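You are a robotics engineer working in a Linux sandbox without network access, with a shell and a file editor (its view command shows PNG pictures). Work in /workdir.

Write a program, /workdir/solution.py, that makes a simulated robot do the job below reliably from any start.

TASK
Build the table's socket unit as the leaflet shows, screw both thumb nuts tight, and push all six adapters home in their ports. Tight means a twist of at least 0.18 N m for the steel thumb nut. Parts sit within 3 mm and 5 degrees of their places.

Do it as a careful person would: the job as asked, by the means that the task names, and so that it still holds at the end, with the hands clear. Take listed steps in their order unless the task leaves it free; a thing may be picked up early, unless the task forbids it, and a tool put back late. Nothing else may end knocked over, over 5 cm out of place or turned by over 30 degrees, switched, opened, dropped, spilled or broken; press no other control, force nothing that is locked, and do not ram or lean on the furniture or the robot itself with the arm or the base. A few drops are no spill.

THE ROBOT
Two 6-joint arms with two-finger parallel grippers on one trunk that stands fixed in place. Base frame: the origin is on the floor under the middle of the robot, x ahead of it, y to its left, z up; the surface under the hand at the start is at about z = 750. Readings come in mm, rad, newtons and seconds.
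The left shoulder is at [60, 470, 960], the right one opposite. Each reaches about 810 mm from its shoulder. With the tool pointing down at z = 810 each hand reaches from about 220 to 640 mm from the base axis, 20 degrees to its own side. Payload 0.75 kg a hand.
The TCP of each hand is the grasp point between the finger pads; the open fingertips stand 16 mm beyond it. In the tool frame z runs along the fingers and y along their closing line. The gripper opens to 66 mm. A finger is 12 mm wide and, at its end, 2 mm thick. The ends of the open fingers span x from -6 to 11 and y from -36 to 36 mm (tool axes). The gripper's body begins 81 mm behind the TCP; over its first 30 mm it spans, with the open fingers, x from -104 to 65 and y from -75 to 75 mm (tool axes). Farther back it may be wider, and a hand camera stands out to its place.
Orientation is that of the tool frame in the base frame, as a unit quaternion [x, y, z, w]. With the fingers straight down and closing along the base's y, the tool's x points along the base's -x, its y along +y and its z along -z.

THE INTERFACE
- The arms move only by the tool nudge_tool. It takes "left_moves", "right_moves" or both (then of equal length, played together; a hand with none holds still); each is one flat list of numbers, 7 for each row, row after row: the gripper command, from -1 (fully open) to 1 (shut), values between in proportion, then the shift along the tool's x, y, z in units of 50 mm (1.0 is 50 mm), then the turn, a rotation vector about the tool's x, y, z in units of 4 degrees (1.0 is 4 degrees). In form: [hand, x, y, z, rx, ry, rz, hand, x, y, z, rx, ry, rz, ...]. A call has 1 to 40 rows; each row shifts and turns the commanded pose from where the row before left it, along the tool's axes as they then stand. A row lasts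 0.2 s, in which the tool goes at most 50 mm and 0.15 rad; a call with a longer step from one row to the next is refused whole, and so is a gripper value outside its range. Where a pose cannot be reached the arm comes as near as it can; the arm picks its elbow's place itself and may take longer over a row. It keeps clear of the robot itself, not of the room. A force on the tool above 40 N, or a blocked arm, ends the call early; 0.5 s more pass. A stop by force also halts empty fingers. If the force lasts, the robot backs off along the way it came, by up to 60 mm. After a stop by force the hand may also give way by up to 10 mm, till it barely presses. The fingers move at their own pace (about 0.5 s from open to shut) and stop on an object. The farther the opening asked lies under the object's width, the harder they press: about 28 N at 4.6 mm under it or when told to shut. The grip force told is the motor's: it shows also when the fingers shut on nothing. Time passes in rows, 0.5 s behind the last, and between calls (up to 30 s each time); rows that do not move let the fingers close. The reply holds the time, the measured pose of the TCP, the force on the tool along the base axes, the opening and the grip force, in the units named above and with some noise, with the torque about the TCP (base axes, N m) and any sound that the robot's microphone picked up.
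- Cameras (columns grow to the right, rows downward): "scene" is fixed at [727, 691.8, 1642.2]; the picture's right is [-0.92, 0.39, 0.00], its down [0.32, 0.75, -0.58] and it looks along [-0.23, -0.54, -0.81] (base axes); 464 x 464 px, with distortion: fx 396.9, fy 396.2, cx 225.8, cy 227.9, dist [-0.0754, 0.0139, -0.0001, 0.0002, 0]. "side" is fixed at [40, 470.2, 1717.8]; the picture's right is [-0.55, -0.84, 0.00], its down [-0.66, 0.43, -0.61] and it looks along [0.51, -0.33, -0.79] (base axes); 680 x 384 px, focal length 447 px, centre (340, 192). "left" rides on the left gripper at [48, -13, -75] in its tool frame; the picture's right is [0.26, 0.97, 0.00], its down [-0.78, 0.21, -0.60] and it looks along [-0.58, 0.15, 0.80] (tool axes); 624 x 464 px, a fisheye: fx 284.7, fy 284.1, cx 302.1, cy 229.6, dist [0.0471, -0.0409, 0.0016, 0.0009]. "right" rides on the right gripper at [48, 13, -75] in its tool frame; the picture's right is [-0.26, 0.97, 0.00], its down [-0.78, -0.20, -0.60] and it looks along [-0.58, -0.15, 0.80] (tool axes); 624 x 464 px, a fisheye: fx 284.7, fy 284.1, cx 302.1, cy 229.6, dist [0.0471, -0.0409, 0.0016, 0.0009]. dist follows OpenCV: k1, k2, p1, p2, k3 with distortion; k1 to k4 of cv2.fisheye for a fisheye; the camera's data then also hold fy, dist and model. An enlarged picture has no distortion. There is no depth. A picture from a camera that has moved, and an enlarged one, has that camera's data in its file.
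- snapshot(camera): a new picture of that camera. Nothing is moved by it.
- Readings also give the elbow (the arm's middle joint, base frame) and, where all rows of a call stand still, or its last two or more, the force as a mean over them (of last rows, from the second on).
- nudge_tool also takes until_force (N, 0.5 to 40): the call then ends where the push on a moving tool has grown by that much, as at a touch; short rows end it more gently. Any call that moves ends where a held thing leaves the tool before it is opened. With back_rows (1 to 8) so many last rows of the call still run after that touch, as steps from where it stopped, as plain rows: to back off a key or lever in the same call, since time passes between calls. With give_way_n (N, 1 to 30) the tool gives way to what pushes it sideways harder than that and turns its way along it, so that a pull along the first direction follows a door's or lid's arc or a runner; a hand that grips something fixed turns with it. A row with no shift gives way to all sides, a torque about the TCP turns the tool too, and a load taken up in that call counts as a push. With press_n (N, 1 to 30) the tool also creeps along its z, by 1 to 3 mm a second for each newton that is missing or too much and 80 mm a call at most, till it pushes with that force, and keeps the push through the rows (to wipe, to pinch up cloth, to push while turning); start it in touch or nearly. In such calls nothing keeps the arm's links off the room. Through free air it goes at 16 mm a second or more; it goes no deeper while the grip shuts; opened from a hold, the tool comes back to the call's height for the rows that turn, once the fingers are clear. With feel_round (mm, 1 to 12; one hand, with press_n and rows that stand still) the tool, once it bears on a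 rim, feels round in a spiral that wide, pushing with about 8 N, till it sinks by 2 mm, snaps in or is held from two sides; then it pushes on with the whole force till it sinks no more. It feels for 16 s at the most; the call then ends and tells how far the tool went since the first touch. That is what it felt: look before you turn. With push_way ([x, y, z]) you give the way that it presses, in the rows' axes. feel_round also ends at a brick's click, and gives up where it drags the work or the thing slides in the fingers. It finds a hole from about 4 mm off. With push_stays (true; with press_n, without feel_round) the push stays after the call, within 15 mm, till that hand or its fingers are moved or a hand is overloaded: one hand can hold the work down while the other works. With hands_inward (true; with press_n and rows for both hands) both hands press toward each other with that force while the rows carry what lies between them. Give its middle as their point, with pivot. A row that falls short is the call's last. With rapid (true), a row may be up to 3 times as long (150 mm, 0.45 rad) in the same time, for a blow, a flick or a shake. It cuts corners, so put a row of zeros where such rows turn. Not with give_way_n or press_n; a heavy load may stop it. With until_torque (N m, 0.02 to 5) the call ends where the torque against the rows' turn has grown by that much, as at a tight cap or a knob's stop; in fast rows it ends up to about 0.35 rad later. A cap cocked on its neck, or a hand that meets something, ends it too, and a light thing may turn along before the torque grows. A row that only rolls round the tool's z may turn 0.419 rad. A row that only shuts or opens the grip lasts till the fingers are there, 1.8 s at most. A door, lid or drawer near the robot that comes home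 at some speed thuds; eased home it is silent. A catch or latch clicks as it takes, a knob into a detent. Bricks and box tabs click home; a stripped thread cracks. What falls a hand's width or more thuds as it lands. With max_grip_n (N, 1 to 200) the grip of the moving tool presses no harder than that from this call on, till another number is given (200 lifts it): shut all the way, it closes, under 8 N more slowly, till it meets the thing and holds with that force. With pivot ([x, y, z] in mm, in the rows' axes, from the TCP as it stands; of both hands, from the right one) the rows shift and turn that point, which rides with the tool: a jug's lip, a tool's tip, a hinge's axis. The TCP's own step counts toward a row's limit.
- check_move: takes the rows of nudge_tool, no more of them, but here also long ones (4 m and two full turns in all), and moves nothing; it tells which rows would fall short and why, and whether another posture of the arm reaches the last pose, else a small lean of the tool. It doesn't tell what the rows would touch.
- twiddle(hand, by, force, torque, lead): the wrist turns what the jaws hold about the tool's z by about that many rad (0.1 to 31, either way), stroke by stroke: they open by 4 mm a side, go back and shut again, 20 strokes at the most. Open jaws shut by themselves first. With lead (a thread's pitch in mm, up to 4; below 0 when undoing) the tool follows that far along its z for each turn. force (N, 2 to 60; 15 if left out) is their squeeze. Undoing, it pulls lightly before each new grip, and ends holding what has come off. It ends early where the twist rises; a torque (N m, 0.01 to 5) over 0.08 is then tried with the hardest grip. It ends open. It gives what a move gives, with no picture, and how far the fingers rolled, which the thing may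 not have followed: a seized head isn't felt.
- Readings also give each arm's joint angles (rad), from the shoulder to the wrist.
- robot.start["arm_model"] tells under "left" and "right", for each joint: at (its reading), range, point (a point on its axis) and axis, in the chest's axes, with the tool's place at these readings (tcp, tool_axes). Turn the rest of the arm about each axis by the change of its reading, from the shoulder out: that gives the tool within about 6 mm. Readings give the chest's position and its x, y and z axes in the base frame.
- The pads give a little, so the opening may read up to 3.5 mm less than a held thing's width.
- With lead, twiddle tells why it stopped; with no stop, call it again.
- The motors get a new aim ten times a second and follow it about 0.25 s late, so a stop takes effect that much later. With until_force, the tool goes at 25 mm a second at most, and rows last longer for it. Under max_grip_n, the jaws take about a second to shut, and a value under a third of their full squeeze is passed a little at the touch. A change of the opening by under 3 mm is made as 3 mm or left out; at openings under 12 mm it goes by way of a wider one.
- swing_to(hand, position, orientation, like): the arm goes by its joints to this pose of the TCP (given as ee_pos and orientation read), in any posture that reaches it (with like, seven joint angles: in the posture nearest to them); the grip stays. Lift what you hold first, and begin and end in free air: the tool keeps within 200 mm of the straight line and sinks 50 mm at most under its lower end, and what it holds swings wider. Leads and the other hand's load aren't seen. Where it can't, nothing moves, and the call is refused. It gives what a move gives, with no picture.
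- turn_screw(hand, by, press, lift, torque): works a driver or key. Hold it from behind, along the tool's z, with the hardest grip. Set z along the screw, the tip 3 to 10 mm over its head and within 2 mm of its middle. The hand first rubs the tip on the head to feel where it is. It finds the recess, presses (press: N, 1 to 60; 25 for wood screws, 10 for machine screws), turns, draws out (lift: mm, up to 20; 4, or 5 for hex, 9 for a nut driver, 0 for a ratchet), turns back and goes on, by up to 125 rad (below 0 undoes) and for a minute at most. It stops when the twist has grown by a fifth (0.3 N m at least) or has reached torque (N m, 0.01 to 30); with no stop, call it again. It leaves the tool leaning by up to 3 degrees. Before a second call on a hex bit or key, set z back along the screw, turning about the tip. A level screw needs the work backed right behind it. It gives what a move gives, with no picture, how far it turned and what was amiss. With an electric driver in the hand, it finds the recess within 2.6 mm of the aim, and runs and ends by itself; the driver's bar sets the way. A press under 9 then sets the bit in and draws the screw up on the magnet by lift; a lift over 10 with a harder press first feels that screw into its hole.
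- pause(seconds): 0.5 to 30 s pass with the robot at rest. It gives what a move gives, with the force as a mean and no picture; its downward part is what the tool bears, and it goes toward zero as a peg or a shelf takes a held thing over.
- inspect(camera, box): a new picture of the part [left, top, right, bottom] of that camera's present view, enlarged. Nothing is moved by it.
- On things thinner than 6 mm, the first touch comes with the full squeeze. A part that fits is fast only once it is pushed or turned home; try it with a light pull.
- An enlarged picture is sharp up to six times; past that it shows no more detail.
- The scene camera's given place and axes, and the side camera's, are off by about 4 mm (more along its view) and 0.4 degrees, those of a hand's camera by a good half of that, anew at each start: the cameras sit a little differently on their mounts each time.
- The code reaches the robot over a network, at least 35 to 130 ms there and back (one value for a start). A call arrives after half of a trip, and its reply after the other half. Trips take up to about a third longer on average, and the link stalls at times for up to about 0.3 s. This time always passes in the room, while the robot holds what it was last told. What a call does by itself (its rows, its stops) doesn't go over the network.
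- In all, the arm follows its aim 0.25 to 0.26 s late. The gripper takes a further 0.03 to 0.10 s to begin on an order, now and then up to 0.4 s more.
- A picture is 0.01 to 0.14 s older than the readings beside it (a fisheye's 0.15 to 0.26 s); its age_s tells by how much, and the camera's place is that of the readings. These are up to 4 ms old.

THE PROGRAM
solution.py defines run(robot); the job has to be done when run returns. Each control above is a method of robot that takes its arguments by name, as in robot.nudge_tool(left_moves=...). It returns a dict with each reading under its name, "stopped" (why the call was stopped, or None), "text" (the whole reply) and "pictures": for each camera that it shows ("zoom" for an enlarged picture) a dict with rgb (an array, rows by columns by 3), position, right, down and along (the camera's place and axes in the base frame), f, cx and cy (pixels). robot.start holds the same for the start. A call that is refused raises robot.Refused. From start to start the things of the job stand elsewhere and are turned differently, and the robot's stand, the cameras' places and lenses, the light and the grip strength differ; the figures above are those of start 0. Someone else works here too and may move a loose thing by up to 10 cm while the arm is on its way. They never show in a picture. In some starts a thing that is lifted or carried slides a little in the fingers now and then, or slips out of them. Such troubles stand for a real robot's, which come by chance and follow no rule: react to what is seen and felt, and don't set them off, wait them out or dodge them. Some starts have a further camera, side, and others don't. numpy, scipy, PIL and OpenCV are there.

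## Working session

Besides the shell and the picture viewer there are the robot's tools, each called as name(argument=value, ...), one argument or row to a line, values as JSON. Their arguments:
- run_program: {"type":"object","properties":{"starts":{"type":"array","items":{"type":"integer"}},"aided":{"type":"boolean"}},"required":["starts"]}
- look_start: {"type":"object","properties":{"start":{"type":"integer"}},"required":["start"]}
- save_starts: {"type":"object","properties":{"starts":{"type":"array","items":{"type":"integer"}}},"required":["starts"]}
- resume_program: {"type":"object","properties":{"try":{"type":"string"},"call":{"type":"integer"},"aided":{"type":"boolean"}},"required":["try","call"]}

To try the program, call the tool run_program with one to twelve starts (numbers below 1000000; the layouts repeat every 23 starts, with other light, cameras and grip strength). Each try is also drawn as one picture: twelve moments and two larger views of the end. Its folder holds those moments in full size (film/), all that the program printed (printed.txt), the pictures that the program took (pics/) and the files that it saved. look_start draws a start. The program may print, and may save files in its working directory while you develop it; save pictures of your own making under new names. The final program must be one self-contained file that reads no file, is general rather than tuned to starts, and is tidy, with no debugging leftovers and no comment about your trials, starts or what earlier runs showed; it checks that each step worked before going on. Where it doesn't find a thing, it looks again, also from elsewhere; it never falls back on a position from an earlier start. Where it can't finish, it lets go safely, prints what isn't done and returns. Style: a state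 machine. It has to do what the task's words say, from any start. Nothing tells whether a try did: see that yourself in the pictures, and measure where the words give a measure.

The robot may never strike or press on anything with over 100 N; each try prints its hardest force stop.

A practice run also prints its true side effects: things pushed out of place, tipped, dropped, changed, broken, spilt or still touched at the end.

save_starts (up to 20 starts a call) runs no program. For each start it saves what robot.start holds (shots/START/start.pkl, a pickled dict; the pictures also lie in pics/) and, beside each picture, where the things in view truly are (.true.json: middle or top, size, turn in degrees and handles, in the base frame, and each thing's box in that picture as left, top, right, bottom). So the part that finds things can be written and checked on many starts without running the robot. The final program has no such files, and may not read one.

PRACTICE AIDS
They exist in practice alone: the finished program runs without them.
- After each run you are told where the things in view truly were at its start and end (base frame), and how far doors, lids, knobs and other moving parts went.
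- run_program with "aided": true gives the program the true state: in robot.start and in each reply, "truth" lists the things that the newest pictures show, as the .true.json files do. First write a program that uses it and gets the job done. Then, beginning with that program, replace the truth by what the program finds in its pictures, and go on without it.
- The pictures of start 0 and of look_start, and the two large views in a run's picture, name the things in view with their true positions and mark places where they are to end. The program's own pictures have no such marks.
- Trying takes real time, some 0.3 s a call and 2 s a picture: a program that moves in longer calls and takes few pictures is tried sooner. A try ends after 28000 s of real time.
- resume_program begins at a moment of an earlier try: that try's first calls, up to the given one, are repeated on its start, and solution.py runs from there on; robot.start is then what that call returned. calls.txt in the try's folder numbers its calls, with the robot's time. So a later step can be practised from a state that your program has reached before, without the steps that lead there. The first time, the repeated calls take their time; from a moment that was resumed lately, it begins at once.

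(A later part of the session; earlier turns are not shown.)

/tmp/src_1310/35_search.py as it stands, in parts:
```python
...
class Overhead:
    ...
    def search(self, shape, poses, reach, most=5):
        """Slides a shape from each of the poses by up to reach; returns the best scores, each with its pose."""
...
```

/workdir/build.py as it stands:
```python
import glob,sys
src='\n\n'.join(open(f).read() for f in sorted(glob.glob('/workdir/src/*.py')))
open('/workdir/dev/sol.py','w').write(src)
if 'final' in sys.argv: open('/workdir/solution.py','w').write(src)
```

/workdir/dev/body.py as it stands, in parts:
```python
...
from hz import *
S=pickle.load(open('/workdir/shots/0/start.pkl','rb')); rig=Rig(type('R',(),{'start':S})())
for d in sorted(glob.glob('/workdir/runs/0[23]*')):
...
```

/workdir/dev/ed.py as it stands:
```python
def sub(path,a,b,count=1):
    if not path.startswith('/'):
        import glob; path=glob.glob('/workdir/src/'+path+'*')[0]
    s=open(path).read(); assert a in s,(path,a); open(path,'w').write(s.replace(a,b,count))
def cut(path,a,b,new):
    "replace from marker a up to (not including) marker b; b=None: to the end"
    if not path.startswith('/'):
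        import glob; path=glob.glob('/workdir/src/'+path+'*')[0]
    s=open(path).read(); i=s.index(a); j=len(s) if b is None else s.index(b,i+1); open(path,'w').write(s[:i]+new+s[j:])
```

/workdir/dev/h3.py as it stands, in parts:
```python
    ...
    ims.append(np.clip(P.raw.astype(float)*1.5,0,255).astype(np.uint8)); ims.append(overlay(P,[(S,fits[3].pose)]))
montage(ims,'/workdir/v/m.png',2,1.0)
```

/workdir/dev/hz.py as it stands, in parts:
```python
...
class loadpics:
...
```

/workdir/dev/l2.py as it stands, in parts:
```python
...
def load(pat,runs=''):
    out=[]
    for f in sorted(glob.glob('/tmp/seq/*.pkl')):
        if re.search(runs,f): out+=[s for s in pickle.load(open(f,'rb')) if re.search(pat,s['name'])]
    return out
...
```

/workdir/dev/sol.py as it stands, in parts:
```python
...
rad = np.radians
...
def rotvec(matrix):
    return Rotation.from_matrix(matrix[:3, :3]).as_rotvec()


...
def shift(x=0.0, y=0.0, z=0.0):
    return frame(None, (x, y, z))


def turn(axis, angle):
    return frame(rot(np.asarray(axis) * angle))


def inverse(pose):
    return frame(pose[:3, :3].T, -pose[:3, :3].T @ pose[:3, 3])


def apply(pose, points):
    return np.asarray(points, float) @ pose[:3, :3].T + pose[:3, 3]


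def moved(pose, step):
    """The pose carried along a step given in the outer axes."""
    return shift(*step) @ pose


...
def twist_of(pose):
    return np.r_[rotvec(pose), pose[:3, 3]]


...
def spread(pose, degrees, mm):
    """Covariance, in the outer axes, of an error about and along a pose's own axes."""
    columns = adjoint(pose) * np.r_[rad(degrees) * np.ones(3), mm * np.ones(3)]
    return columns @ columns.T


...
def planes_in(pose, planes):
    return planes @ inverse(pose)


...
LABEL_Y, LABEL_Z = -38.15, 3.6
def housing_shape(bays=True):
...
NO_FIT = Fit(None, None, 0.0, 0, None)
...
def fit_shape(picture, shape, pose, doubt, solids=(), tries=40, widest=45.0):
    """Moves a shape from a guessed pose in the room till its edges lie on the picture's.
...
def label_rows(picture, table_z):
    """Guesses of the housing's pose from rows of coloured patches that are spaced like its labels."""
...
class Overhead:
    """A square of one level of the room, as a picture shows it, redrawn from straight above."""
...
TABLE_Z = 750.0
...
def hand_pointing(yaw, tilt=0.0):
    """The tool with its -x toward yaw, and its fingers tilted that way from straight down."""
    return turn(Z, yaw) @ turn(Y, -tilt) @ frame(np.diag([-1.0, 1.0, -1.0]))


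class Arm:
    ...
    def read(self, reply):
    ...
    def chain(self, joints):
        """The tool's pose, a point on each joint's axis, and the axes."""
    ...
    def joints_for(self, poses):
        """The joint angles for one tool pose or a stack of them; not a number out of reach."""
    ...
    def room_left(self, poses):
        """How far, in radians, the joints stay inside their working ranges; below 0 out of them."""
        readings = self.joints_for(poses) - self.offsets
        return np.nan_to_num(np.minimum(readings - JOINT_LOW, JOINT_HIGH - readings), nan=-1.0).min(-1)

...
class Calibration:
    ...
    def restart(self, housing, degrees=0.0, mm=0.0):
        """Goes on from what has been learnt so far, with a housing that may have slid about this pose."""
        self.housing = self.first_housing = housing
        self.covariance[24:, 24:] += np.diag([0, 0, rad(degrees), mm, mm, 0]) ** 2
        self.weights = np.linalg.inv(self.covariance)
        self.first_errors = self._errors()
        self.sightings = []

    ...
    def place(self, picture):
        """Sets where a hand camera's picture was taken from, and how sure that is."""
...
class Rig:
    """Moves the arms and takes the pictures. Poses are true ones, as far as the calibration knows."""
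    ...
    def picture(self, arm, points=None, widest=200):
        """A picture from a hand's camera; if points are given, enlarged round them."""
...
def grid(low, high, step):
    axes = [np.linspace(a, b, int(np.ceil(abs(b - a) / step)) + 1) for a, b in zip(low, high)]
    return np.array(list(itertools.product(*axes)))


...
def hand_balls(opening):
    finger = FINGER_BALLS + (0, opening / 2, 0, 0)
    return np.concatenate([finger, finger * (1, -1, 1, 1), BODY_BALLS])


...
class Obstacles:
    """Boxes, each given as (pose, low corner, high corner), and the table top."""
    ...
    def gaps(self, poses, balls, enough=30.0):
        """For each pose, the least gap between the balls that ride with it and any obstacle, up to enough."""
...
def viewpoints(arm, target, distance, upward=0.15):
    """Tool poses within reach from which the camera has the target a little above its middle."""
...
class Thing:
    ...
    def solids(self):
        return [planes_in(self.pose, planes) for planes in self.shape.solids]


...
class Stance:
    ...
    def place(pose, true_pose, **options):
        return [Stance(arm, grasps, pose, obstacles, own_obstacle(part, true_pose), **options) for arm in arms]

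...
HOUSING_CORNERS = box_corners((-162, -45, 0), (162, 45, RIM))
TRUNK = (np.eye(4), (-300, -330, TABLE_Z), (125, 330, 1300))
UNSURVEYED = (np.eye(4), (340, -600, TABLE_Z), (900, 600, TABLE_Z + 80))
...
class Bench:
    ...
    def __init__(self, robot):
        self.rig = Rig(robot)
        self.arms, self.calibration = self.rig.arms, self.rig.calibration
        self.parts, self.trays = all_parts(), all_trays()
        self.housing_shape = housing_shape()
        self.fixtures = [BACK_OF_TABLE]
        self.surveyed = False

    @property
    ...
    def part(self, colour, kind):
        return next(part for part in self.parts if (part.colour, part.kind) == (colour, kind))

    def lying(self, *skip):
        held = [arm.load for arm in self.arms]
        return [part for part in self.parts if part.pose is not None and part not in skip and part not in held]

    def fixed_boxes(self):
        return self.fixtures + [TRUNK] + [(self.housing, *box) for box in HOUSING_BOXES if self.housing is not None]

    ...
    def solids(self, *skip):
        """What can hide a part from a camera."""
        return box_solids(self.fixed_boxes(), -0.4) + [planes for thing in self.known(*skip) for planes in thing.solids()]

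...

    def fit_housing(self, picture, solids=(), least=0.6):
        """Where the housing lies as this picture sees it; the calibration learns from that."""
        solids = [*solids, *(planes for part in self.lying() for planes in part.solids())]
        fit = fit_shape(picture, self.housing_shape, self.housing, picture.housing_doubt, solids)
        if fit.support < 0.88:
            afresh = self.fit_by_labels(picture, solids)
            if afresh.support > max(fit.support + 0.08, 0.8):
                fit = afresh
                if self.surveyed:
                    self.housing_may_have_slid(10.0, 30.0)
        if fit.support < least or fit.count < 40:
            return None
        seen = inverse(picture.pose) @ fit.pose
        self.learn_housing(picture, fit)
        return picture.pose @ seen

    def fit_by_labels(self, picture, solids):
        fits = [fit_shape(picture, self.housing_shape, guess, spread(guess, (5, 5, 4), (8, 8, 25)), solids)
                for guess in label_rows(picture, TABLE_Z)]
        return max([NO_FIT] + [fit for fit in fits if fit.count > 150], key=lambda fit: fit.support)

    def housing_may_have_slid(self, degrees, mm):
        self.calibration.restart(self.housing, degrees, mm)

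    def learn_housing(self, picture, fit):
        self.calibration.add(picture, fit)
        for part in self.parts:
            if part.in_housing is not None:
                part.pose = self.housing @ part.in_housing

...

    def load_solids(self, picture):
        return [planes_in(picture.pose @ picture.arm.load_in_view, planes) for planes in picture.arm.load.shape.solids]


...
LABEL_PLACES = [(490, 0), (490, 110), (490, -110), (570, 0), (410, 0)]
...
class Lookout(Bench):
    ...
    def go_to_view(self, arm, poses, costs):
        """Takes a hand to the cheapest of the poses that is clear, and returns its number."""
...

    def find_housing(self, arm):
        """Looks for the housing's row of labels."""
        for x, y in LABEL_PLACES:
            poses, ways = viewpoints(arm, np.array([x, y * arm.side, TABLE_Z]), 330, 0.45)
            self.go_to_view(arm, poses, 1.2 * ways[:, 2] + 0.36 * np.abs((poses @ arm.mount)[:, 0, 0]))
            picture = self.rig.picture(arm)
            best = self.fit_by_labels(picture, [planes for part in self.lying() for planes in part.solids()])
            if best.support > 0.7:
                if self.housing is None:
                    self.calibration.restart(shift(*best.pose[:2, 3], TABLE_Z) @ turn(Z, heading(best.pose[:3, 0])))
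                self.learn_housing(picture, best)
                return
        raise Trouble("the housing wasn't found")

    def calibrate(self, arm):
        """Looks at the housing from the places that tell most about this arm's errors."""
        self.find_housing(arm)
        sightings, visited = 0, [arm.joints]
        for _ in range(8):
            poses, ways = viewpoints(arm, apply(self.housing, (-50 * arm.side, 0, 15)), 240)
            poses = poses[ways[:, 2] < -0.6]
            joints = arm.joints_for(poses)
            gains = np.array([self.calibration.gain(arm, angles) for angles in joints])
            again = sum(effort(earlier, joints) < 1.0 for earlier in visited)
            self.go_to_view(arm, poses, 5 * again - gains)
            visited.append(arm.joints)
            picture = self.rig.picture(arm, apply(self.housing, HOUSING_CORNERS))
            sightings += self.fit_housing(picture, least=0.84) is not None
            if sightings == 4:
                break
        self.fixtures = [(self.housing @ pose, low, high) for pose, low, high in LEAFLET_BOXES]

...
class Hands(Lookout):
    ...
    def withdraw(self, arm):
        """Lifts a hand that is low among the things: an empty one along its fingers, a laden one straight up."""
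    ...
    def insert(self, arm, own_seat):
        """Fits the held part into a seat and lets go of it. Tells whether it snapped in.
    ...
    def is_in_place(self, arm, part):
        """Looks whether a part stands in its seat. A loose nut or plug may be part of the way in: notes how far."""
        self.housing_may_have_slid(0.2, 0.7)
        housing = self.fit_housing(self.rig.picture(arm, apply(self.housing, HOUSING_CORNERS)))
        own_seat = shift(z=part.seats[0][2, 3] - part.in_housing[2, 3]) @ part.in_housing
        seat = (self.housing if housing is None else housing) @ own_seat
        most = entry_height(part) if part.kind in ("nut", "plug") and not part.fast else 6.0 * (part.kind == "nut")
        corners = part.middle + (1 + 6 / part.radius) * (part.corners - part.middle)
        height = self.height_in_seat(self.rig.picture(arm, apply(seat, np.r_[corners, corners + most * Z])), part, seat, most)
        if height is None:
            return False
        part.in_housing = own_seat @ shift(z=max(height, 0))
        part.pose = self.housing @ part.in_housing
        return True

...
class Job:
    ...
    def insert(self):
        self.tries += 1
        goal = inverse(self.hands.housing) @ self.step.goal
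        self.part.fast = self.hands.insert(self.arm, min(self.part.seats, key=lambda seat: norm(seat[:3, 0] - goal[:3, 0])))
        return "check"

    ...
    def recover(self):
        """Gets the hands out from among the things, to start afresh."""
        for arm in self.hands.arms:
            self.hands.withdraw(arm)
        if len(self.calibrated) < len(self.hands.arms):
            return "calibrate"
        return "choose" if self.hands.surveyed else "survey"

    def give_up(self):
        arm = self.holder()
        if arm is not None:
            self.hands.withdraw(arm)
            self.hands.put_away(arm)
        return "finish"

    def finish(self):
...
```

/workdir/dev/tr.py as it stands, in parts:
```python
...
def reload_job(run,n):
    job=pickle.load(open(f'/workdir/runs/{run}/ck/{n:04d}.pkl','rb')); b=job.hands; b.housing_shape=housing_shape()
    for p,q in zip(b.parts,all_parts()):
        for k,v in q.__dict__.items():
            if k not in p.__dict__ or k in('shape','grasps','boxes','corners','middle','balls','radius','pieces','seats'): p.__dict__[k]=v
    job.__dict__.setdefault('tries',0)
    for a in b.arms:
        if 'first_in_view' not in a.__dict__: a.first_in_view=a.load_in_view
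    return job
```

```bash
cd /workdir; cat > solution.py <<'EOF'
import sys; sys.path.insert(0,'/workdir/dev')
from tr import *
@logged
def run(robot):
    rig=Rig(robot); rng=np.random.default_rng(0); out=[]
    while len(out)<160:
        arm=rig.arms[rng.integers(2)]
        T=shift(380,rng.uniform(-330,330),rng.uniform(765,900))@hand_pointing(rng.uniform(0,6.28),rad(rng.uniform(-60,60)))
        poses=np.array([moved(T,(-6*k,0,0)) for k in range(39)])
        ok=arm.room_left(poses)>0.02
        if not ok[:20].all(): continue
        n=len(ok) if ok.all() else ok.argmin()
        rows=[]; a=arm.told
        for P in poses[:n]:
            s=inverse(a)@P; rows+=[-1,*s[:3,3]/50,*rotvec(s)/rad(4)]; a=P
        try: r=robot.check_move(**{arm.name+'_moves':[float(v) for v in rows]})
        except robot.Refused as e: print('refused',e); continue
        out.append((arm.name,T,n,r['text']))
        if len(out)<5: print(r['text'][:600])
    pickle.dump(out,open('body.pkl','wb'))
EOF
```

```text
(no output)
```

run_program(
  starts=[0],
)

```text
start 0: the program ran to its end; ended at 17 s after 160 calls; force stops 0; side effects: none; picture: runs/034_start0/film.png
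truly, at the start (base frame, mm): switch module middle [385.0, 196.0, 772.0], turned -82.0 degrees; mains module middle [420.0, 395.0, 776.0], turned -90.0 degrees; mains module middle [707.0, 337.0, 771.0], turned 57.0 degrees; data module middle [600.0, 410.0, 776.0], turned -90.0 degrees; video module middle [380.0, 91.0, 771.0], turned -82.0 degrees; network module middle [786.0, 457.0, 771.0], turned 148.0 degrees; audio module middle [600.0, 355.0, 776.0], turned -90.0 degrees; socket hood middle [610.0, 58.0, 760.0], turned -88.0 degrees; charger middle [693.0, -234.0, 761.0], turned -162.0 degrees; charger middle [708.0, -343.0, 761.0], turned 84.0 degrees; memory stick middle [500.0, -205.0, 790.0], turned -90.0 degrees; video receiver middle [555.0, -295.0, 795.0], turned -90.0 degrees; network adapter middle [605.0, -295.0, 788.0], turned -90.0 degrees; audio receiver middle [555.0, -205.0, 786.0], turned -90.0 degrees; steel thumb nut middle [456.0, -369.0, 758.0], turned 175.0 degrees; steel thumb nut middle [420.0, -290.0, 766.0], turned -90.0 degrees
truly, at the end (base frame, mm): switch module middle [385.0, 196.0, 772.0], turned -82.0 degrees; mains module middle [420.0, 395.0, 776.0], turned -90.0 degrees; mains module middle [707.0, 337.0, 771.0], turned 57.0 degrees; data module middle [600.0, 410.0, 776.0], turned -90.0 degrees; video module middle [380.0, 91.0, 771.0], turned -82.0 degrees; network module middle [786.0, 457.0, 771.0], turned 148.0 degrees; audio module middle [600.0, 355.0, 776.0], turned -90.0 degrees; socket hood middle [610.0, 58.0, 760.0], turned -88.0 degrees; charger middle [693.0, -234.0, 761.0], turned -162.0 degrees; charger middle [708.0, -343.0, 761.0], turned 84.0 degrees; memory stick middle [500.0, -205.0, 790.0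], turned -90.0 degrees; video receiver middle [555.0, -295.0, 795.0], turned -90.0 degrees; network adapter middle [605.0, -295.0, 788.0], turned -90.0 degrees; audio receiver middle [555.0, -205.0, 786.0], turned -90.0 degrees; steel thumb nut middle [456.0, -369.0, 758.0], turned 175.0 degrees; steel thumb nut middle [420.0, -290.0, 766.0], turned -90.0 degrees
```

```bash
cd /workdir/dev; head -c 1500 ../runs/034_start0/log.txt; cat > body2.py <<'EOF'
import pickle,re
from hz import *
S=pickle.load(open('/workdir/shots/0/start.pkl','rb')); rig=Rig(type('R',(),{'start':S})())
D=[]
for name,T,n,text in pickle.load(open('/workdir/runs/034_start0/body.pkl','rb')):
    arm=rig.left if name=='left' else rig.right
    m=[int(x) for x in re.findall(r"row (\d+): the arm would meet",text)]
    k=min(m)-1 if m else n-1
    P=moved(T,(-6*k,0,0)); _,pts,_=arm.chain(arm.joints_for(P)); B=hand_balls(66); Q=apply(P,B[:,:3]); j=np.argmin(Q[:,0]-B[:,3])
    D.append((bool(m),k,Q[j,0]-B[j,3],Q[j,1],Q[j,2],*pts[3],*pts[2],*P[:3,3],arm.side))
D=np.array(D); print(D[:,0].sum()); pickle.dump(D,open('/tmp/D.pkl','wb'))
import matplotlib; matplotlib.use('Agg'); import matplotlib.pyplot as plt
f,a=plt.subplots(1,3,figsize=(14,4.5))
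for ax,(i,j) in zip(a,((3,2),(4,2),(6,5))): ax.scatter(D[:,i],D[:,j],c=np.where(D[:,0]>0,'r','g'),s=12); ax.grid()
plt.tight_layout(); plt.savefig('/workdir/v/m.png',dpi=70)
EOF
python3 body2.py
```

```text
right hand would fall short: row 19, 20, 21, 22, 23, 24, 25, 26, 27, 28, 29, 30, 31, 32, 33, 34, 35, 36, 37, 38, 39 (row 19: the arm would meet the robot's body; short by 4.0 mm and 0.0 rad; no clear posture reaches the last pose from here)
right hand would fall short: row 1, 2, 3, 4, 5, 6, 7, 8, 9, 10, 11, 12, 13, 14, 15, 16, 17, 18, 19, 20, 21, 22, 23, 24, 25, 26, 27, 28, 29, 30, 31, 32, 33, 34, 35, 36, 37, 38, 39 (row 1: joint 6 at its end (1 is at the shoulder); short by 46.0 mm and 0.681 rad; another posture of the arm reaches the last pose)
right hand would fall short: row 29, 30 (row 29: the arm would meet the robot's body; short by 6.0 mm and 0.0 rad; no clear posture reaches the last pose from here)
every row is in reach
real 46 s
90.0Traceback (most recent call last):
  File "/workdir/dev/body2.py", line 12, in <module>
    import matplotlib; matplotlib.use('Agg'); import matplotlib.pyplot as plt
    ^^^^^^^^^^^^^^^^^
ModuleNotFoundError: No module named 'matplotlib'
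```

```bash
cd /workdir/dev; python3 - <<'EOF'
import pickle,numpy as np
np.set_printoptions(suppress=True,linewidth=170,precision=0)
D=pickle.load(open('/tmp/D.pkl','rb')); H=D[(D[:,0]>0)&(D[:,1]>0)]
H=H[np.argsort(-H[:,2])]
print('handminx y z | wrist | elbow | tcp side')
for r in H[::2]: print(r[2:5],r[5:8],r[8:11],r[11:])
print('free min', np.sort(D[D[:,0]==0,2])[:10])
EOF
```

```text
handminx y z | wrist | elbow | tcp side
[171. 286. 885.] [287. 335. 944.] [ 193.  390. 1224.] [212. 206. 810.   1.]
[ 169. -206.  845.] [ 262. -121.  900.] [ 180. -263. 1151.] [ 236. -272.  772.   -1.]
[167. 274. 859.] [248. 202. 942.] [ 165.  320. 1205.] [242. 309. 774.   1.]
[ 167. -138.  838.] [236. -80. 930.] [ 156. -258. 1158.] [ 254. -203.  774.   -1.]
[164.  61. 874.] [269.  95. 969.] [ 164.  283. 1178.] [206.  58. 783.   1.]
[161.   1. 844.] [236. -47. 938.] [ 153. -246. 1147.] [242.  71. 778.  -1.]
[ 161. -265.  863.] [ 251. -271.  967.] [ 155. -371. 1233.] [ 230. -233.  772.   -1.]
[154. 182. 879.] [225. 215. 983.] [ 135.  354. 1233.] [230. 209. 783.   1.]
[154. -13. 881.] [239. -29. 987.] [ 147. -256. 1161.] [230.   1. 790.  -1.]
[153.  12. 919.] [260.  77. 977.] [ 158.  277. 1177.] [206. -62. 845.   1.]
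[152.   6. 876.] [233.  26. 984.] [ 144.  253. 1159.] [230.   7. 786.   1.]
[152. 162. 871.] [228. 122. 968.] [ 144.  296. 1197.] [230. 230. 800.   1.]
[151.  83. 914.] [ 248.   67. 1010.] [ 146.  285. 1188.] [212. 129. 824.   1.]
[ 151. -160.  867.] [ 228. -155.  971.] [ 143. -315. 1210.] [ 230. -136.  773.   -1.]
[149.  98. 860.] [213.  31. 950.] [ 138. -214. 1107.] [242. 161. 801.  -1.]
[ 148. -244.  869.] [ 211. -238.  981.] [ 128. -365. 1239.] [ 224. -231.  781.   -1.]
[ 147. -157.  906.] [ 251. -174. 1006.] [ 141. -344. 1227.] [ 194. -151.  816.   -1.]
[147. 105. 893.] [ 225.   72. 1000.] [ 137.  285. 1192.] [224.  99. 802.   1.]
[ 147. -279.  912.] [ 242. -333.  995.] [ 124. -422. 1255.] [ 212. -231.  826.   -1.]
[ 143. -330.  902.] [ 224. -319. 1011.] [ 102. -432. 1261.] [ 218. -308.  812.   -1.]
[143. -24. 903.] [ 224.  -15. 1013.] [ 138.  240. 1146.] [218.  -4. 813.   1.]
[141.  57. 905.] [232. 105. 997.] [ 139.  302. 1203.] [212.  22. 816.   1.]
[140. -17. 938.] [259.  73. 999.] [ 153.  284. 1184.] [212.  18. 813.   1.]
[139.  90. 899.] [ 216.  113. 1002.] [ 130.  310. 1211.] [218.  36. 817.   1.]
[ 139. -255.  905.] [ 215. -285. 1006.] [ 109. -411. 1256.] [ 218. -196.  827.   -1.]
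[135.   8. 941.] [198.  21. 948.] [ 131. -217. 1117.] [248. 149. 803.  -1.]
[ 131. -202.  907.] [ 202. -165. 1008.] [ 118. -345. 1233.] [ 218. -247.  827.   -1.]
[131. -81. 911.] [ 239. -160. 1000.] [ 138. -334. 1223.] [ 218. -136.  802.   -1.]
[129. 285. 996.] [192. 274. 988.] [ 112.  393. 1252.] [230. 296. 793.   1.]
[ 125. -115.  912.] [ 196.  -79. 1014.] [ 120. -297. 1205.] [ 212. -158.  831.   -1.]
[121.  89. 961.] [187.  87. 959.] [ 125.  274. 1185.] [242.  20. 779.   1.]
[117.  -9. 896.] [ 181.  -27. 1006.] [ 116. -264. 1179.] [188. -27. 807.  -1.]
[115. 201. 938.] [ 216.  196. 1042.] [ 109.  384. 1250.] [164. 210. 850.   1.]
[105.  61. 894.] [247.  81. 972.] [ 153.  277. 1178.] [200.  65. 778.   1.]
[ 102.   10. 1035.] [ 159.   33. 1026.] [ 104.  276. 1192.] [188.  28. 828.   1.]
[101.  99. 917.] [166.  93. 923.] [ 120.  256. 1170.] [272. 177. 776.   1.]
[  99.   60. 1050.] [ 164.   54. 1041.] [ 103.  296. 1208.] [194.  77. 845.   1.]
[ 94. -40. 945.] [160. -38. 948.] [ 112. -245. 1160.] [ 248. -121.  790.   -1.]
[  83.   81. 1036.] [ 148.   78. 1031.] [  96.  308. 1217.] [200. 124. 844.   1.]
[ 74.  98. 972.] [140.  95. 976.] [  99.  288. 1203.] [230. 179. 819.   1.]
[ 69.  -7. 916.] [127.  15. 924.] [  96. -211. 1119.] [272. -11. 790.  -1.]
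[  67. -103. 1020.] [ 132.  -95. 1017.] [  90. -312. 1220.] [ 200. -141.  835.   -1.]
[ 64.  31. 935.] [117.  57. 944.] [  90. -199. 1098.] [272.  49. 818.  -1.]
[  43.  222. 1017.] [ 104.  242. 1015.] [  71.  412. 1260.] [188. 218. 836.   1.]
[   6. -154.  890.] [  74. -132. 1006.] [  66. -329. 1232.] [ 176. -134.  834.   -1.]
free min [-61. -54. -53. -47. -43. -33. -32. -24. -22. -21.]
```

```bash
cd /workdir/dev; cat > body3.py <<'EOF'
import pickle,re
from hz import *
S=pickle.load(open('/workdir/shots/0/start.pkl','rb')); rig=Rig(type('R',(),{'start':S})())
B=hand_balls(66); L=[]
for name,T,n,text in pickle.load(open('/workdir/runs/034_start0/body.pkl','rb')):
    m=[int(x) for x in re.findall(r"row (\d+): the arm would meet",text)]
    if m and min(m)>1: L.append(moved(T,(-6*(min(m)-1),0,0)))
L=np.array(L); print(len(L))
R=[]
for X0 in range(160,250,10):
  for Z0 in range(760,960,15):
    for X1 in (105,125,145):
        g=Obstacles([(np.eye(4),(-300,-600,700),(X0,600,Z0)),(np.eye(4),(-300,-330,700),(X1,330,1300))],table=False).gaps(L,B,100)
        R.append((np.percentile(g,97)-np.median(g),X0,Z0,X1,np.percentile(g,[5,25,50,75,90,100]).round()))
for r in sorted(R,key=lambda r:r[0])[:8]: print(r)
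print()
for r in sorted([r for r in R if r[4][-1]<=1],key=lambda r:-r[4][2])[:8]: print(r)
EOF
python3 body3.py
```

```text
90
(np.float64(4.0), 210, 865, 105, array([-58., -39., -37., -35., -34., -32.]))
(np.float64(4.0), 240, 895, 105, array([-84., -69., -67., -65., -64., -62.]))
(np.float64(4.0), 240, 895, 125, array([-86., -69., -67., -65., -64., -62.]))
(np.float64(4.0), 240, 895, 145, array([-88., -71., -67., -65., -64., -62.]))
(np.float64(4.5), 210, 865, 125, array([-62., -42., -38., -35., -34., -32.]))
(np.float64(5.0), 180, 835, 105, array([-42., -14.,  -8.,  -5.,  -4.,  -2.]))
(np.float64(5.0), 180, 835, 125, array([-62., -24.,  -8.,  -6.,  -4.,  -3.]))
(np.float64(5.0), 190, 850, 105, array([-42., -22., -19., -17., -15., -13.]))

(np.float64(5.0), 180, 835, 105, array([-42., -14.,  -8.,  -5.,  -4.,  -2.]))
(np.float64(5.0), 180, 835, 125, array([-62., -24.,  -8.,  -6.,  -4.,  -3.]))
(np.float64(6.829999999999998), 180, 835, 145, array([-82., -42., -10.,  -6.,  -5.,  -3.]))
(np.float64(7.0), 180, 850, 105, array([-42., -18., -12.,  -9.,  -6.,  -3.]))
(np.float64(13.0), 170, 880, 105, array([-53., -23., -13.,  -6.,  -3.,   1.]))
(np.float64(8.0), 180, 850, 125, array([-62., -24., -13.,  -9.,  -7.,  -3.]))
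(np.float64(8.0), 180, 850, 145, array([-82., -42., -13., -10.,  -7.,  -3.]))
(np.float64(14.0), 170, 880, 125, array([-62., -25., -14.,  -7.,  -3.,   1.]))
```

```bash
cd /workdir/dev; cat ../src/35_search.py; cat > t9.py <<'EOF'
from tr import *
def job_at(run,n):
    cks=sorted(int(os.path.basename(f)[:4]) for f in glob.glob(f'/workdir/runs/{run}/ck/*.pkl')); return reload_job(run,max(c for c in cks if c<=n))
import re
for run in ('032_start111','032_start109'):
    PP=loadpics(run); T=open(f'/workdir/runs/{run}/log.txt').read(); n=0; k=0
    for l in T.split('\n'):
        m=re.search(r'\[(\d+)\] [A-Z]',l); n=int(m.group(1)) if m else n
        m=re.search(r'#(\d+) housing (None)?',l)
        if m and int(m.group(1))>165:
            k+=1
            if k%3: continue
            b=job_at(run,n).hands; P=PP[int(m.group(1))]
            f=b.fit_by_labels(P,[pl for p in b.lying() for pl in p.solids()])
            print(run[-3:],m.group(1),P.tag,m.group(2),'rows',len(label_rows(P,TABLE_Z)),'%.2f'%f.support,f.count,None if f.pose is None else fp(inverse(b.housing)@f.pose))
EOF
python3 t9.py
```

```text
# ---------------------------------------------------------------- searching a picture for a shape

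UNSEEN = 0.3


class Overhead:
    """A square of one level of the room, as a picture shows it, redrawn from straight above."""

    def __init__(self, picture, centre, half, step, solids=()):
        self.picture, self.centre, self.step = picture, np.asarray(centre, float), step
        self.half = int(np.ceil(half / step))
        xs = np.arange(-self.half, self.half + 1) * step
        self.points = self.centre + np.stack(np.broadcast_arrays(xs[None], xs[:, None], 0.0), -1)
        blur = 0.4 * step * picture.f / norm(self.centre - picture.pose[:3, 3])
        source = cv2.GaussianBlur(picture.rgb, (0, 0), blur) if blur > 0.7 else picture.rgb
        self.rgb = cv2.remap(source, picture.pixels(self.points).astype(np.float32), None, cv2.INTER_LINEAR,
                             borderMode=cv2.BORDER_REPLICATE)
        self.seen = self.shown(solids)
        self._edges, self._responses = None, {}

    def shown(self, solids):
        """Which cells the picture shows, with none of the solids before them."""
        coarse, nearest = self.points[1::3, 1::3], np.arange(len(self.points)) // 3
        seen = self.picture.shows(coarse.reshape(-1, 3), solids).reshape(coarse.shape[:2])
        return seen.take(nearest, 0, mode="clip").take(nearest, 1, mode="clip")

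    def cells(self, points):
        """Columns and rows at which points of the room appear."""
        eye = self.picture.pose[:3, 3]
        flat = eye + (points - eye) * (self.centre[2] - eye[2]) / (points[..., 2:] - eye[2])
        return (flat - self.centre)[..., :2] / self.step + self.half

    @staticmethod
    def _beside(image, way):
        carry = np.float32([[1, 0, -way[0]], [0, 1, -way[1]]])
        return cv2.warpAffine(image, carry, image.shape[1::-1], borderMode=cv2.BORDER_REPLICATE)

    def edges(self):
        """For each of the ways, how much each cell looks like an edge across it."""
        if self._edges is None:
            dx, dy = (cv2.Sobel(self.rgb, cv2.CV_32F, *order, ksize=3) / 4 for order in ((1, 0), (0, 1)))
            xx, xy, yy = (dx * dx).sum(2), (dx * dy).sum(2), (dy * dy).sum(2)
            contrast = (xx + yy) / (0.035 + 0.06 * self.rgb.mean(2)) ** 2
            across = [(c * c * xx + 2 * c * s * xy + s * s * yy) / (xx + yy + 1e-9) for c, s in WAYS[:8]]
            self._edges = [(contrast / (1 + contrast) * share ** 4).astype(np.float32) for share in across]
        return self._edges * 2

    def response(self, tint, crease):
        """Like edges, for the edges of a thing of this tint."""
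        if (tint, crease) not in self._responses:
            like = likeness(*hue_and_depth(self.rgb), tint) if tint in HUES else self.rgb.mean(2)
            maps = []
            for way, edge in zip(WAYS, self.edges()):
                inner, outer = self._beside(like, -1.5 * way), self._beside(like, 1.5 * way)
                if tint in HUES:
                    edge = edge * inner * (0.7 * outer if crease else 1 - 0.65 * outer)
                elif tint != "any" and not crease:
                    edge = edge * np.where((outer > inner) == (tint == "dark"), 1, 0.1)
                edge = edge.astype(np.float32)
                edge = np.maximum(edge, 0.8 * cv2.dilate(edge, np.ones((3, 3), np.uint8)))
                maps.append(np.where(self.seen, edge, np.float32(UNSEEN)))
            self._responses[tint, crease] = np.array(maps)
        return self._responses[tint, crease]

    def search(self, shape, poses, reach, most=5):
        """Slides a shape from each of the poses by up to reach; returns the best scores, each with its pose."""
        eye, span = self.picture.pose[:3, 3], int(reach / self.step)
        found = []
        for pose in poses:
            own_eye = apply(inverse(pose), eye)
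            rows = shape.seen_from(own_eye)
            every = max(1, len(rows[0]) // 130)
            points, along, out, tints, creases = (row[::every] for row in rows)
            spots = apply(pose, points)
            cells = self.cells(spots)
            way, outward = (self.cells(spots + 0.1 * v @ pose[:3, :3].T) - cells for v in (along, out))
            normals = way[:, ::-1] * (1, -1)
            normals *= np.where((normals * outward).sum(1) < 0, -1, 1)[:, None]
            ways = (normals @ WAYS.T).argmax(1)
            cols, lines = np.round(cells).astype(int).T - span
            keep = (np.minimum(cols, lines) >= 0) & (np.maximum(cols, lines) <= 2 * (self.half - span))
            keep &= ~hidden(own_eye, points, shape.own_solids)
            if keep.sum() < 12:
                continue
            scores = np.zeros((2 * span + 1,) * 2, np.float32)
            for tint, crease in set(zip(tints[keep], creases[keep])):
                these = keep & (tints == tint) & (creases == crease)
                windows = sliding_window_view(self.response(TINTS[tint], crease), scores.shape, (1, 2))
                scores += windows[ways[these], lines[these], cols[these]].sum(0)
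            line, col = np.unravel_index(scores.argmax(), scores.shape)
            scale = (spots[:, 2].mean() - eye[2]) / (self.centre[2] - eye[2])
            step = np.array([col - span, line - span, 0]) * self.step * scale
            found.append((float(scores.max() / keep.sum()), moved(pose, step)))
        best = []
        for score, pose in sorted(found, key=lambda entry: -entry[0]):
            if len(best) < most and all(norm(rotvec(inverse(pose) @ other)) > rad(13)
                                        or norm(pose[:3, 3] - other[:3, 3]) > 6 * self.step for _, other in best):
                best.append((score, pose))
        return best
111 188 insert white plug None rows 2 0.39 403 [-179.3  223.7   -3.6] r[  2.29   3.09 124.14]
111 196 insert white plug None rows 2 0.39 429 [-181.1  223.9   -5.3] r[ -6.69  -3.8  120.13]
111 202 insert white plug None rows 2 0.35 417 [-134.3  263.7   -5.5] r[  4.98  -4.43 -57.68]
111 218 insert white plug None rows 2 0.00 0 None
111 232 insert white plug None rows 3 0.45 399 [-182.5  227.2   -9.4] r[ -9.56   3.99 122.96]
111 240 insert white plug None rows 2 0.00 0 None
111 251 insert white plug None rows 3 0.39 443 [-185.6  209.7   -0.9] r[-13.89  -2.5  116.23]
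111 257 insert white plug None rows 3 0.40 378 [-127.   277.2    3.6] r[  3.05   0.13 -67.58]
109 169 check left nut None rows 0 0.00 0 None
109 181 check white plug None rows 3 0.93 182 [ 0.5 -1.   0.3] r[ 0.72 -0.16 -0.21]
109 190 check red plug None rows 3 0.92 153 [0.5 1.3 2.5] r[ 1.54 -0.52 -0.19]
109 200 check blue plug None rows 2 0.56 167 [-48.6 359.6 -64.6] r[ -6.97  -6.89 -32.16]
109 214 insert green plug None rows 3 0.46 180 [-40.6 373.1 -35.8] r[-14.98   0.2  -34.09]
109 223 insert yellow plug None rows 3 0.00 0 None
109 232 insert orange plug None rows 3 0.00 0 None
109 237 check red plug None rows 3 0.79 184 [ 0.  -0.6  1.9] r[ 1.68  0.07 -0.17]
109 243 check yellow plug None rows 3 0.98 242 [ 0.1 -0.   0.4] r[-0.01 -0.13  0.01]
```

```bash
cd /workdir/dev; cat > /tmp/e2.py <<'EOF'
import sys; sys.path.insert(0,'/workdir/dev')
from ed import *
sub('70','''TRUNK = (np.eye(4), (-300, -330, TABLE_Z), (125, 330, 1300))''','''OWN_BODY = [(np.eye(4), (-300, -330, TABLE_Z), (125, 330, 1300)), (np.eye(4), (-300, -600, TABLE_Z), (180, 600, 835))]''')
sub('70','self.fixtures + [TRUNK] + ','self.fixtures + OWN_BODY + ')
sub('70','''        self.surveyed = False
''','''        self.surveyed, self.housing_seen = False, True
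''')
sub('70','''        if fit.support < least or fit.count < 40:
            return None
''','''        self.housing_seen = fit.support >= least and fit.count >= 40
        if not self.housing_seen:
            return None
''')
sub('70','''    def fit_housing(self, picture, solids=(), least=0.6):
        """Where the housing lies as this picture sees it; the calibration learns from that."""
        solids = [*solids, *(planes for part in self.lying() for planes in part.solids())]
''','''    def fit_housing(self, picture, least=0.6):
        """Where the housing lies as this picture sees it; the calibration learns from that."""
        solids = self.load_solids(picture) + [planes for part in self.lying() for planes in part.solids()]
''')
cut('70','''    def load_solids(self, picture):''',None,'''    @staticmethod
    def load_solids(picture):
        arm = picture.arm
        return [] if arm.load is None else [planes_in(picture.pose @ arm.load_in_view, planes) for planes in arm.load.shape.solids]
''')
sub('70','if fit.count > 150]','if fit.count > 110]')
sub('80','''        picture = self.rig.picture(arm, apply(self.housing, HOUSING_CORNERS))
        housing = self.fit_housing(picture, self.load_solids(picture))
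''','''        housing = self.fit_housing(self.rig.picture(arm, apply(self.housing, HOUSING_CORNERS)))
''')
sub('75','''    def find_housing(self, arm):
        """Looks for the housing's row of labels."""
        for x, y in LABEL_PLACES:
            poses, ways = viewpoints(arm, np.array([x, y * arm.side, TABLE_Z]), 330, 0.45)
            self.go_to_view(arm, poses, 1.2 * ways[:, 2] + 0.36 * np.abs((poses @ arm.mount)[:, 0, 0]))
''','''    def look_down_on(self, arm, point):
        poses, ways = viewpoints(arm, point, 330, 0.45)
        self.go_to_view(arm, poses, 1.2 * ways[:, 2] + 0.36 * np.abs((poses @ arm.mount)[:, 0, 0]))

    def find_housing(self, arm):
        """Looks for the housing's row of labels."""
        for x, y in LABEL_PLACES:
            self.look_down_on(arm, np.array([x, y * arm.side, TABLE_Z]))
''')
sub('75','''    def calibrate(self, arm):''','''    def find_housing_again(self, arm):
        """Looks at the housing from where it is seen well, in case it has slid."""
        self.housing_may_have_slid(4.0, 12.0)
        for x, y in ((0, -40), (-60 * arm.side, -110)):
            self.look_down_on(arm, apply(self.housing, (x, y, 0)))
            if self.fit_housing(self.rig.picture(arm, apply(self.housing, 1.2 * HOUSING_CORNERS)), 0.8) is not None:
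                return

    def calibrate(self, arm):''')
sub('90','''        """Gets the hands out from among the things, to start afresh."""
        for arm in self.hands.arms:
            self.hands.withdraw(arm)
        if len(self.calibrated) < len(self.hands.arms):
            return "calibrate"
        return "choose" if self.hands.surveyed else "survey"
''','''        """Gets the hands out from among the things, to start afresh."""
        for arm in self.hands.arms:
            self.hands.withdraw(arm)
        if len(self.calibrated) < len(self.hands.arms):
            return "calibrate"
        if not self.hands.surveyed:
            return "survey"
        return "choose" if self.hands.housing_seen or self.arm is None else "find_housing"

    def find_housing(self):
        self.hands.housing_seen = True
        self.hands.find_housing_again(self.arm)
        return "choose"
''')
EOF
python3 /tmp/e2.py; cd ..; grep -n "fit_housing(" src/*.py; python3 build.py; cd dev; sed -i "s/    job.__dict__.setdefault('tries',0)/    job.__dict__.setdefault('tries',0); b.__dict__.setdefault('housing_seen',True)/" tr.py
cat > t9.py <<'EOF'
from tr import *
def job_at(run,n):
    cks=sorted(int(os.path.basename(f)[:4]) for f in glob.glob(f'/workdir/runs/{run}/ck/*.pkl')); return reload_job(run,max(c for c in cks if c<=n))
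import re
rng=np.random.default_rng(0)
for run in ('032_start109','032_start112'):
    PP=loadpics(run); T=open(f'/workdir/runs/{run}/log.txt').read(); n=0; k=0
    for l in T.split('\n'):
        m=re.search(r'\[(\d+)\] [A-Z]',l); n=int(m.group(1)) if m else n
        m=re.search(r'#(\d+) housing (None)?',l)
        if m and int(m.group(1))>165 and 'check' in PP[int(m.group(1))].tag and not m.group(2):
            k+=1
            if k%2: continue
            out=[]
            for _ in range(3):
                b=job_at(run,n).hands; P=PP[int(m.group(1))]; P.arm=b.arms[P.arm.side<0]; P.arm.load=None; H=b.housing
                b.calibration.restart(H@turn(Z,rad(rng.uniform(-5,5)))@shift(*rng.uniform(-14,14,2)),4,12)
                for p in b.parts:
                    if p.in_housing is not None: p.pose=b.housing@p.in_housing
                b.calibration.place(P); r=b.fit_housing(P,0.8)
                out.append(None if r is None else twist_of(inverse(H)@b.housing)[2:5].round(1).tolist())
            print(run[-3:],m.group(1),P.tag,(inverse(H)@P.pose)[:3,3].round(),out)
EOF
python3 t9.py
```

```text
src/70_bench.py:115:    def fit_housing(self, picture, least=0.6):
src/75_lookout.py:107:            if self.fit_housing(self.rig.picture(arm, apply(self.housing, 1.2 * HOUSING_CORNERS)), 0.8) is not None:
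src/75_lookout.py:123:            sightings += self.fit_housing(picture, least=0.84) is not None
src/80_hands.py:167:        housing = self.fit_housing(self.rig.picture(arm, apply(self.housing, HOUSING_CORNERS)))
src/80_hands.py:255:        housing = self.fit_housing(self.rig.picture(arm, apply(self.housing, HOUSING_CORNERS)))
src/80_hands.py:299:        housing = self.fit_housing(rig.picture(arm, apply(self.housing, HOUSING_CORNERS)))
src/85_nuts.py:79:        housing = self.fit_housing(rig.picture(arm, apply(self.housing, HOUSING_CORNERS)))
109 169 check left nut [-178.  -34.  205.] [None, None, [0.0, -0.1, 0.4]]
109 190 check red plug [ -10. -139.  130.] [[0.0, 0.4, 1.4], None, [0.0, 0.5, 1.4]]
109 215 check green plug [143. -14. 180.] [None, [-0.0, 0.3, -0.5], None]
109 233 check orange plug [192. -19. 186.] [None, [-0.0, -0.8, 0.3], [-0.0, -0.7, 0.3]]
109 237 check red plug [-126.  -89.  236.] [None, None, None]
109 241 check green plug [101. -35. 239.] [None, None, [0.0, 0.3, 0.1]]
109 245 check orange plug [101. -35. 239.] [[-0.0, -0.0, 0.0], [0.0, -0.0, -0.2], None]
112 181 check red plug [ -37. -113.  181.] [None, None, None]
112 200 check green plug [133. -11. 200.] [[-0.0, 0.2, 0.2], None, None]
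112 218 check orange plug [183. -12. 198.] [None, None, None]
112 222 check red plug [ 73. -10. 245.] [None, [0.0, 0.4, 3.7], None]
112 226 check green plug [ 73. -10. 244.] [[0.0, 0.6, -2.2], [0.0, 0.2, -0.1], [-0.0, 0.7, 3.8]]
112 230 check orange plug [ 72. -10. 244.] [[0.0, -0.1, 0.0], None, [0.0, 0.1, 3.6]]
```

```bash
cd /workdir/dev; cat > /tmp/e3.py <<'EOF'
import sys; sys.path.insert(0,'/workdir/dev')
from ed import *
cut('70','''    def fit_housing(self, picture, least=0.6):''','''    def housing_may_have_slid''','''    def fit_housing(self, picture, least=0.6, widely=False):
        """Where the housing lies as this picture sees it; the calibration learns from that."""
        fit = self.fit_housing_at(picture, self.housing, picture.housing_doubt)
        if fit.support < 0.88:
            afresh = self.fit_afresh(picture, widely)
            if afresh.support > max(fit.support + 0.08, 0.8):
                fit = afresh
                if self.surveyed:
                    self.housing_may_have_slid(10.0, 30.0)
        self.housing_seen = fit.support >= least and fit.count >= 40
        if not self.housing_seen:
            return None
        seen = inverse(picture.pose) @ fit.pose
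        self.learn_housing(picture, fit)
        return picture.pose @ seen

    def fit_housing_at(self, picture, guess, doubt):
        solids = self.load_solids(picture)
        for part in self.lying():
            pose = part.pose if part.in_housing is None else guess @ part.in_housing
            solids += [planes_in(pose, planes) for planes in part.shape.solids]
        return fit_shape(picture, self.housing_shape, guess, doubt, solids)

    def fit_afresh(self, picture, widely=False):
        """Fits the housing by its row of labels; widely, also by its outline, anywhere near where it was."""
        fits = [self.fit_housing_at(picture, guess, spread(guess, (5, 5, 4), (8, 8, 25))) for guess in label_rows(picture, TABLE_Z)]
        if widely:
            view = Overhead(picture, apply(self.housing, (0, 0, LABEL_Z)), 240, 1.6, self.load_solids(picture))
            poses = [self.housing @ turn(Z, rad(angle)) for angle in np.arange(-12, 13, 1.0)]
            fits += [self.fit_housing_at(picture, guess, spread(guess, (0.7, 0.7, 1.0), 2.0))
                     for _, guess in view.search(housing_shape(bays=False), poses, 40, 4)]
        return max([NO_FIT] + [fit for fit in fits if fit.count > 110], key=lambda fit: fit.support)

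''')
sub('75','''best = self.fit_by_labels(picture, [planes for part in self.lying() for planes in part.solids()])''','best = self.fit_afresh(picture)')
sub('75','''            if self.fit_housing(self.rig.picture(arm, apply(self.housing, 1.2 * HOUSING_CORNERS)), 0.8) is not None:''','''            picture = self.rig.picture(arm, apply(self.housing, 1.2 * HOUSING_CORNERS))
            if self.fit_housing(picture, 0.8, widely=True) is not None:''')
EOF
python3 /tmp/e3.py; cd ..; grep -n "bays=\|fit_by_labels" src/*.py; python3 build.py; cd dev; sed -i 's/b.fit_housing(P,0.8)/b.fit_housing(P,0.8,True)/' t9.py; time python3 t9.py
```

```text
src/20_shapes.py:135:def housing_shape(bays=True):
src/70_bench.py:145:                     for _, guess in view.search(housing_shape(bays=False), poses, 40, 4)]
109 169 check left nut [-178.  -34.  205.] [[0.0, -0.4, 0.1], [0.0, -0.4, 0.1], [0.0, -0.1, 0.4]]
109 190 check red plug [ -10. -139.  130.] [[0.0, 0.1, 0.9], [0.0, -0.0, 0.4], [0.0, 0.5, 1.4]]
109 215 check green plug [143. -14. 180.] [[0.0, 0.3, -0.7], [-0.0, 0.3, -0.5], [0.0, 0.3, -0.6]]
109 233 check orange plug [192. -19. 186.] [[-0.0, -0.7, 0.3], [-0.0, -0.8, 0.3], [-0.0, -0.7, 0.3]]
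109 237 check red plug [-126.  -89.  236.] [None, None, None]
109 241 check green plug [101. -35. 239.] [[0.0, 0.2, -0.0], [0.0, 0.3, -0.0], [0.0, 0.3, -0.0]]
109 245 check orange plug [101. -35. 239.] [[-0.0, -0.0, 0.0], [-0.0, -0.1, -0.0], [-0.0, -0.1, -0.0]]
112 181 check red plug [ -37. -113.  181.] [None, None, None]
112 200 check green plug [133. -11. 200.] [[-0.0, 0.2, 0.2], [-0.0, 0.2, 0.2], [-0.0, 0.2, 0.2]]
112 218 check orange plug [183. -12. 198.] [[0.0, 0.2, -0.1], [0.0, 0.2, -0.1], [0.0, 0.2, -0.1]]
112 222 check red plug [ 73. -10. 245.] [[0.0, -0.1, 0.2], [0.0, -0.2, 0.3], [0.0, -0.2, 0.3]]
112 226 check green plug [ 73. -10. 244.] [[0.0, -0.0, -0.1], [0.0, -0.1, -0.1], [0.0, -0.2, -0.1]]
112 230 check orange plug [ 72. -10. 244.] [[-0.0, -0.2, 0.0], [0.0, -0.2, 0.1], [-0.0, -0.3, 0.1]]
real	0m31.153s
user	0m31.087s
sys	0m0.352s
```

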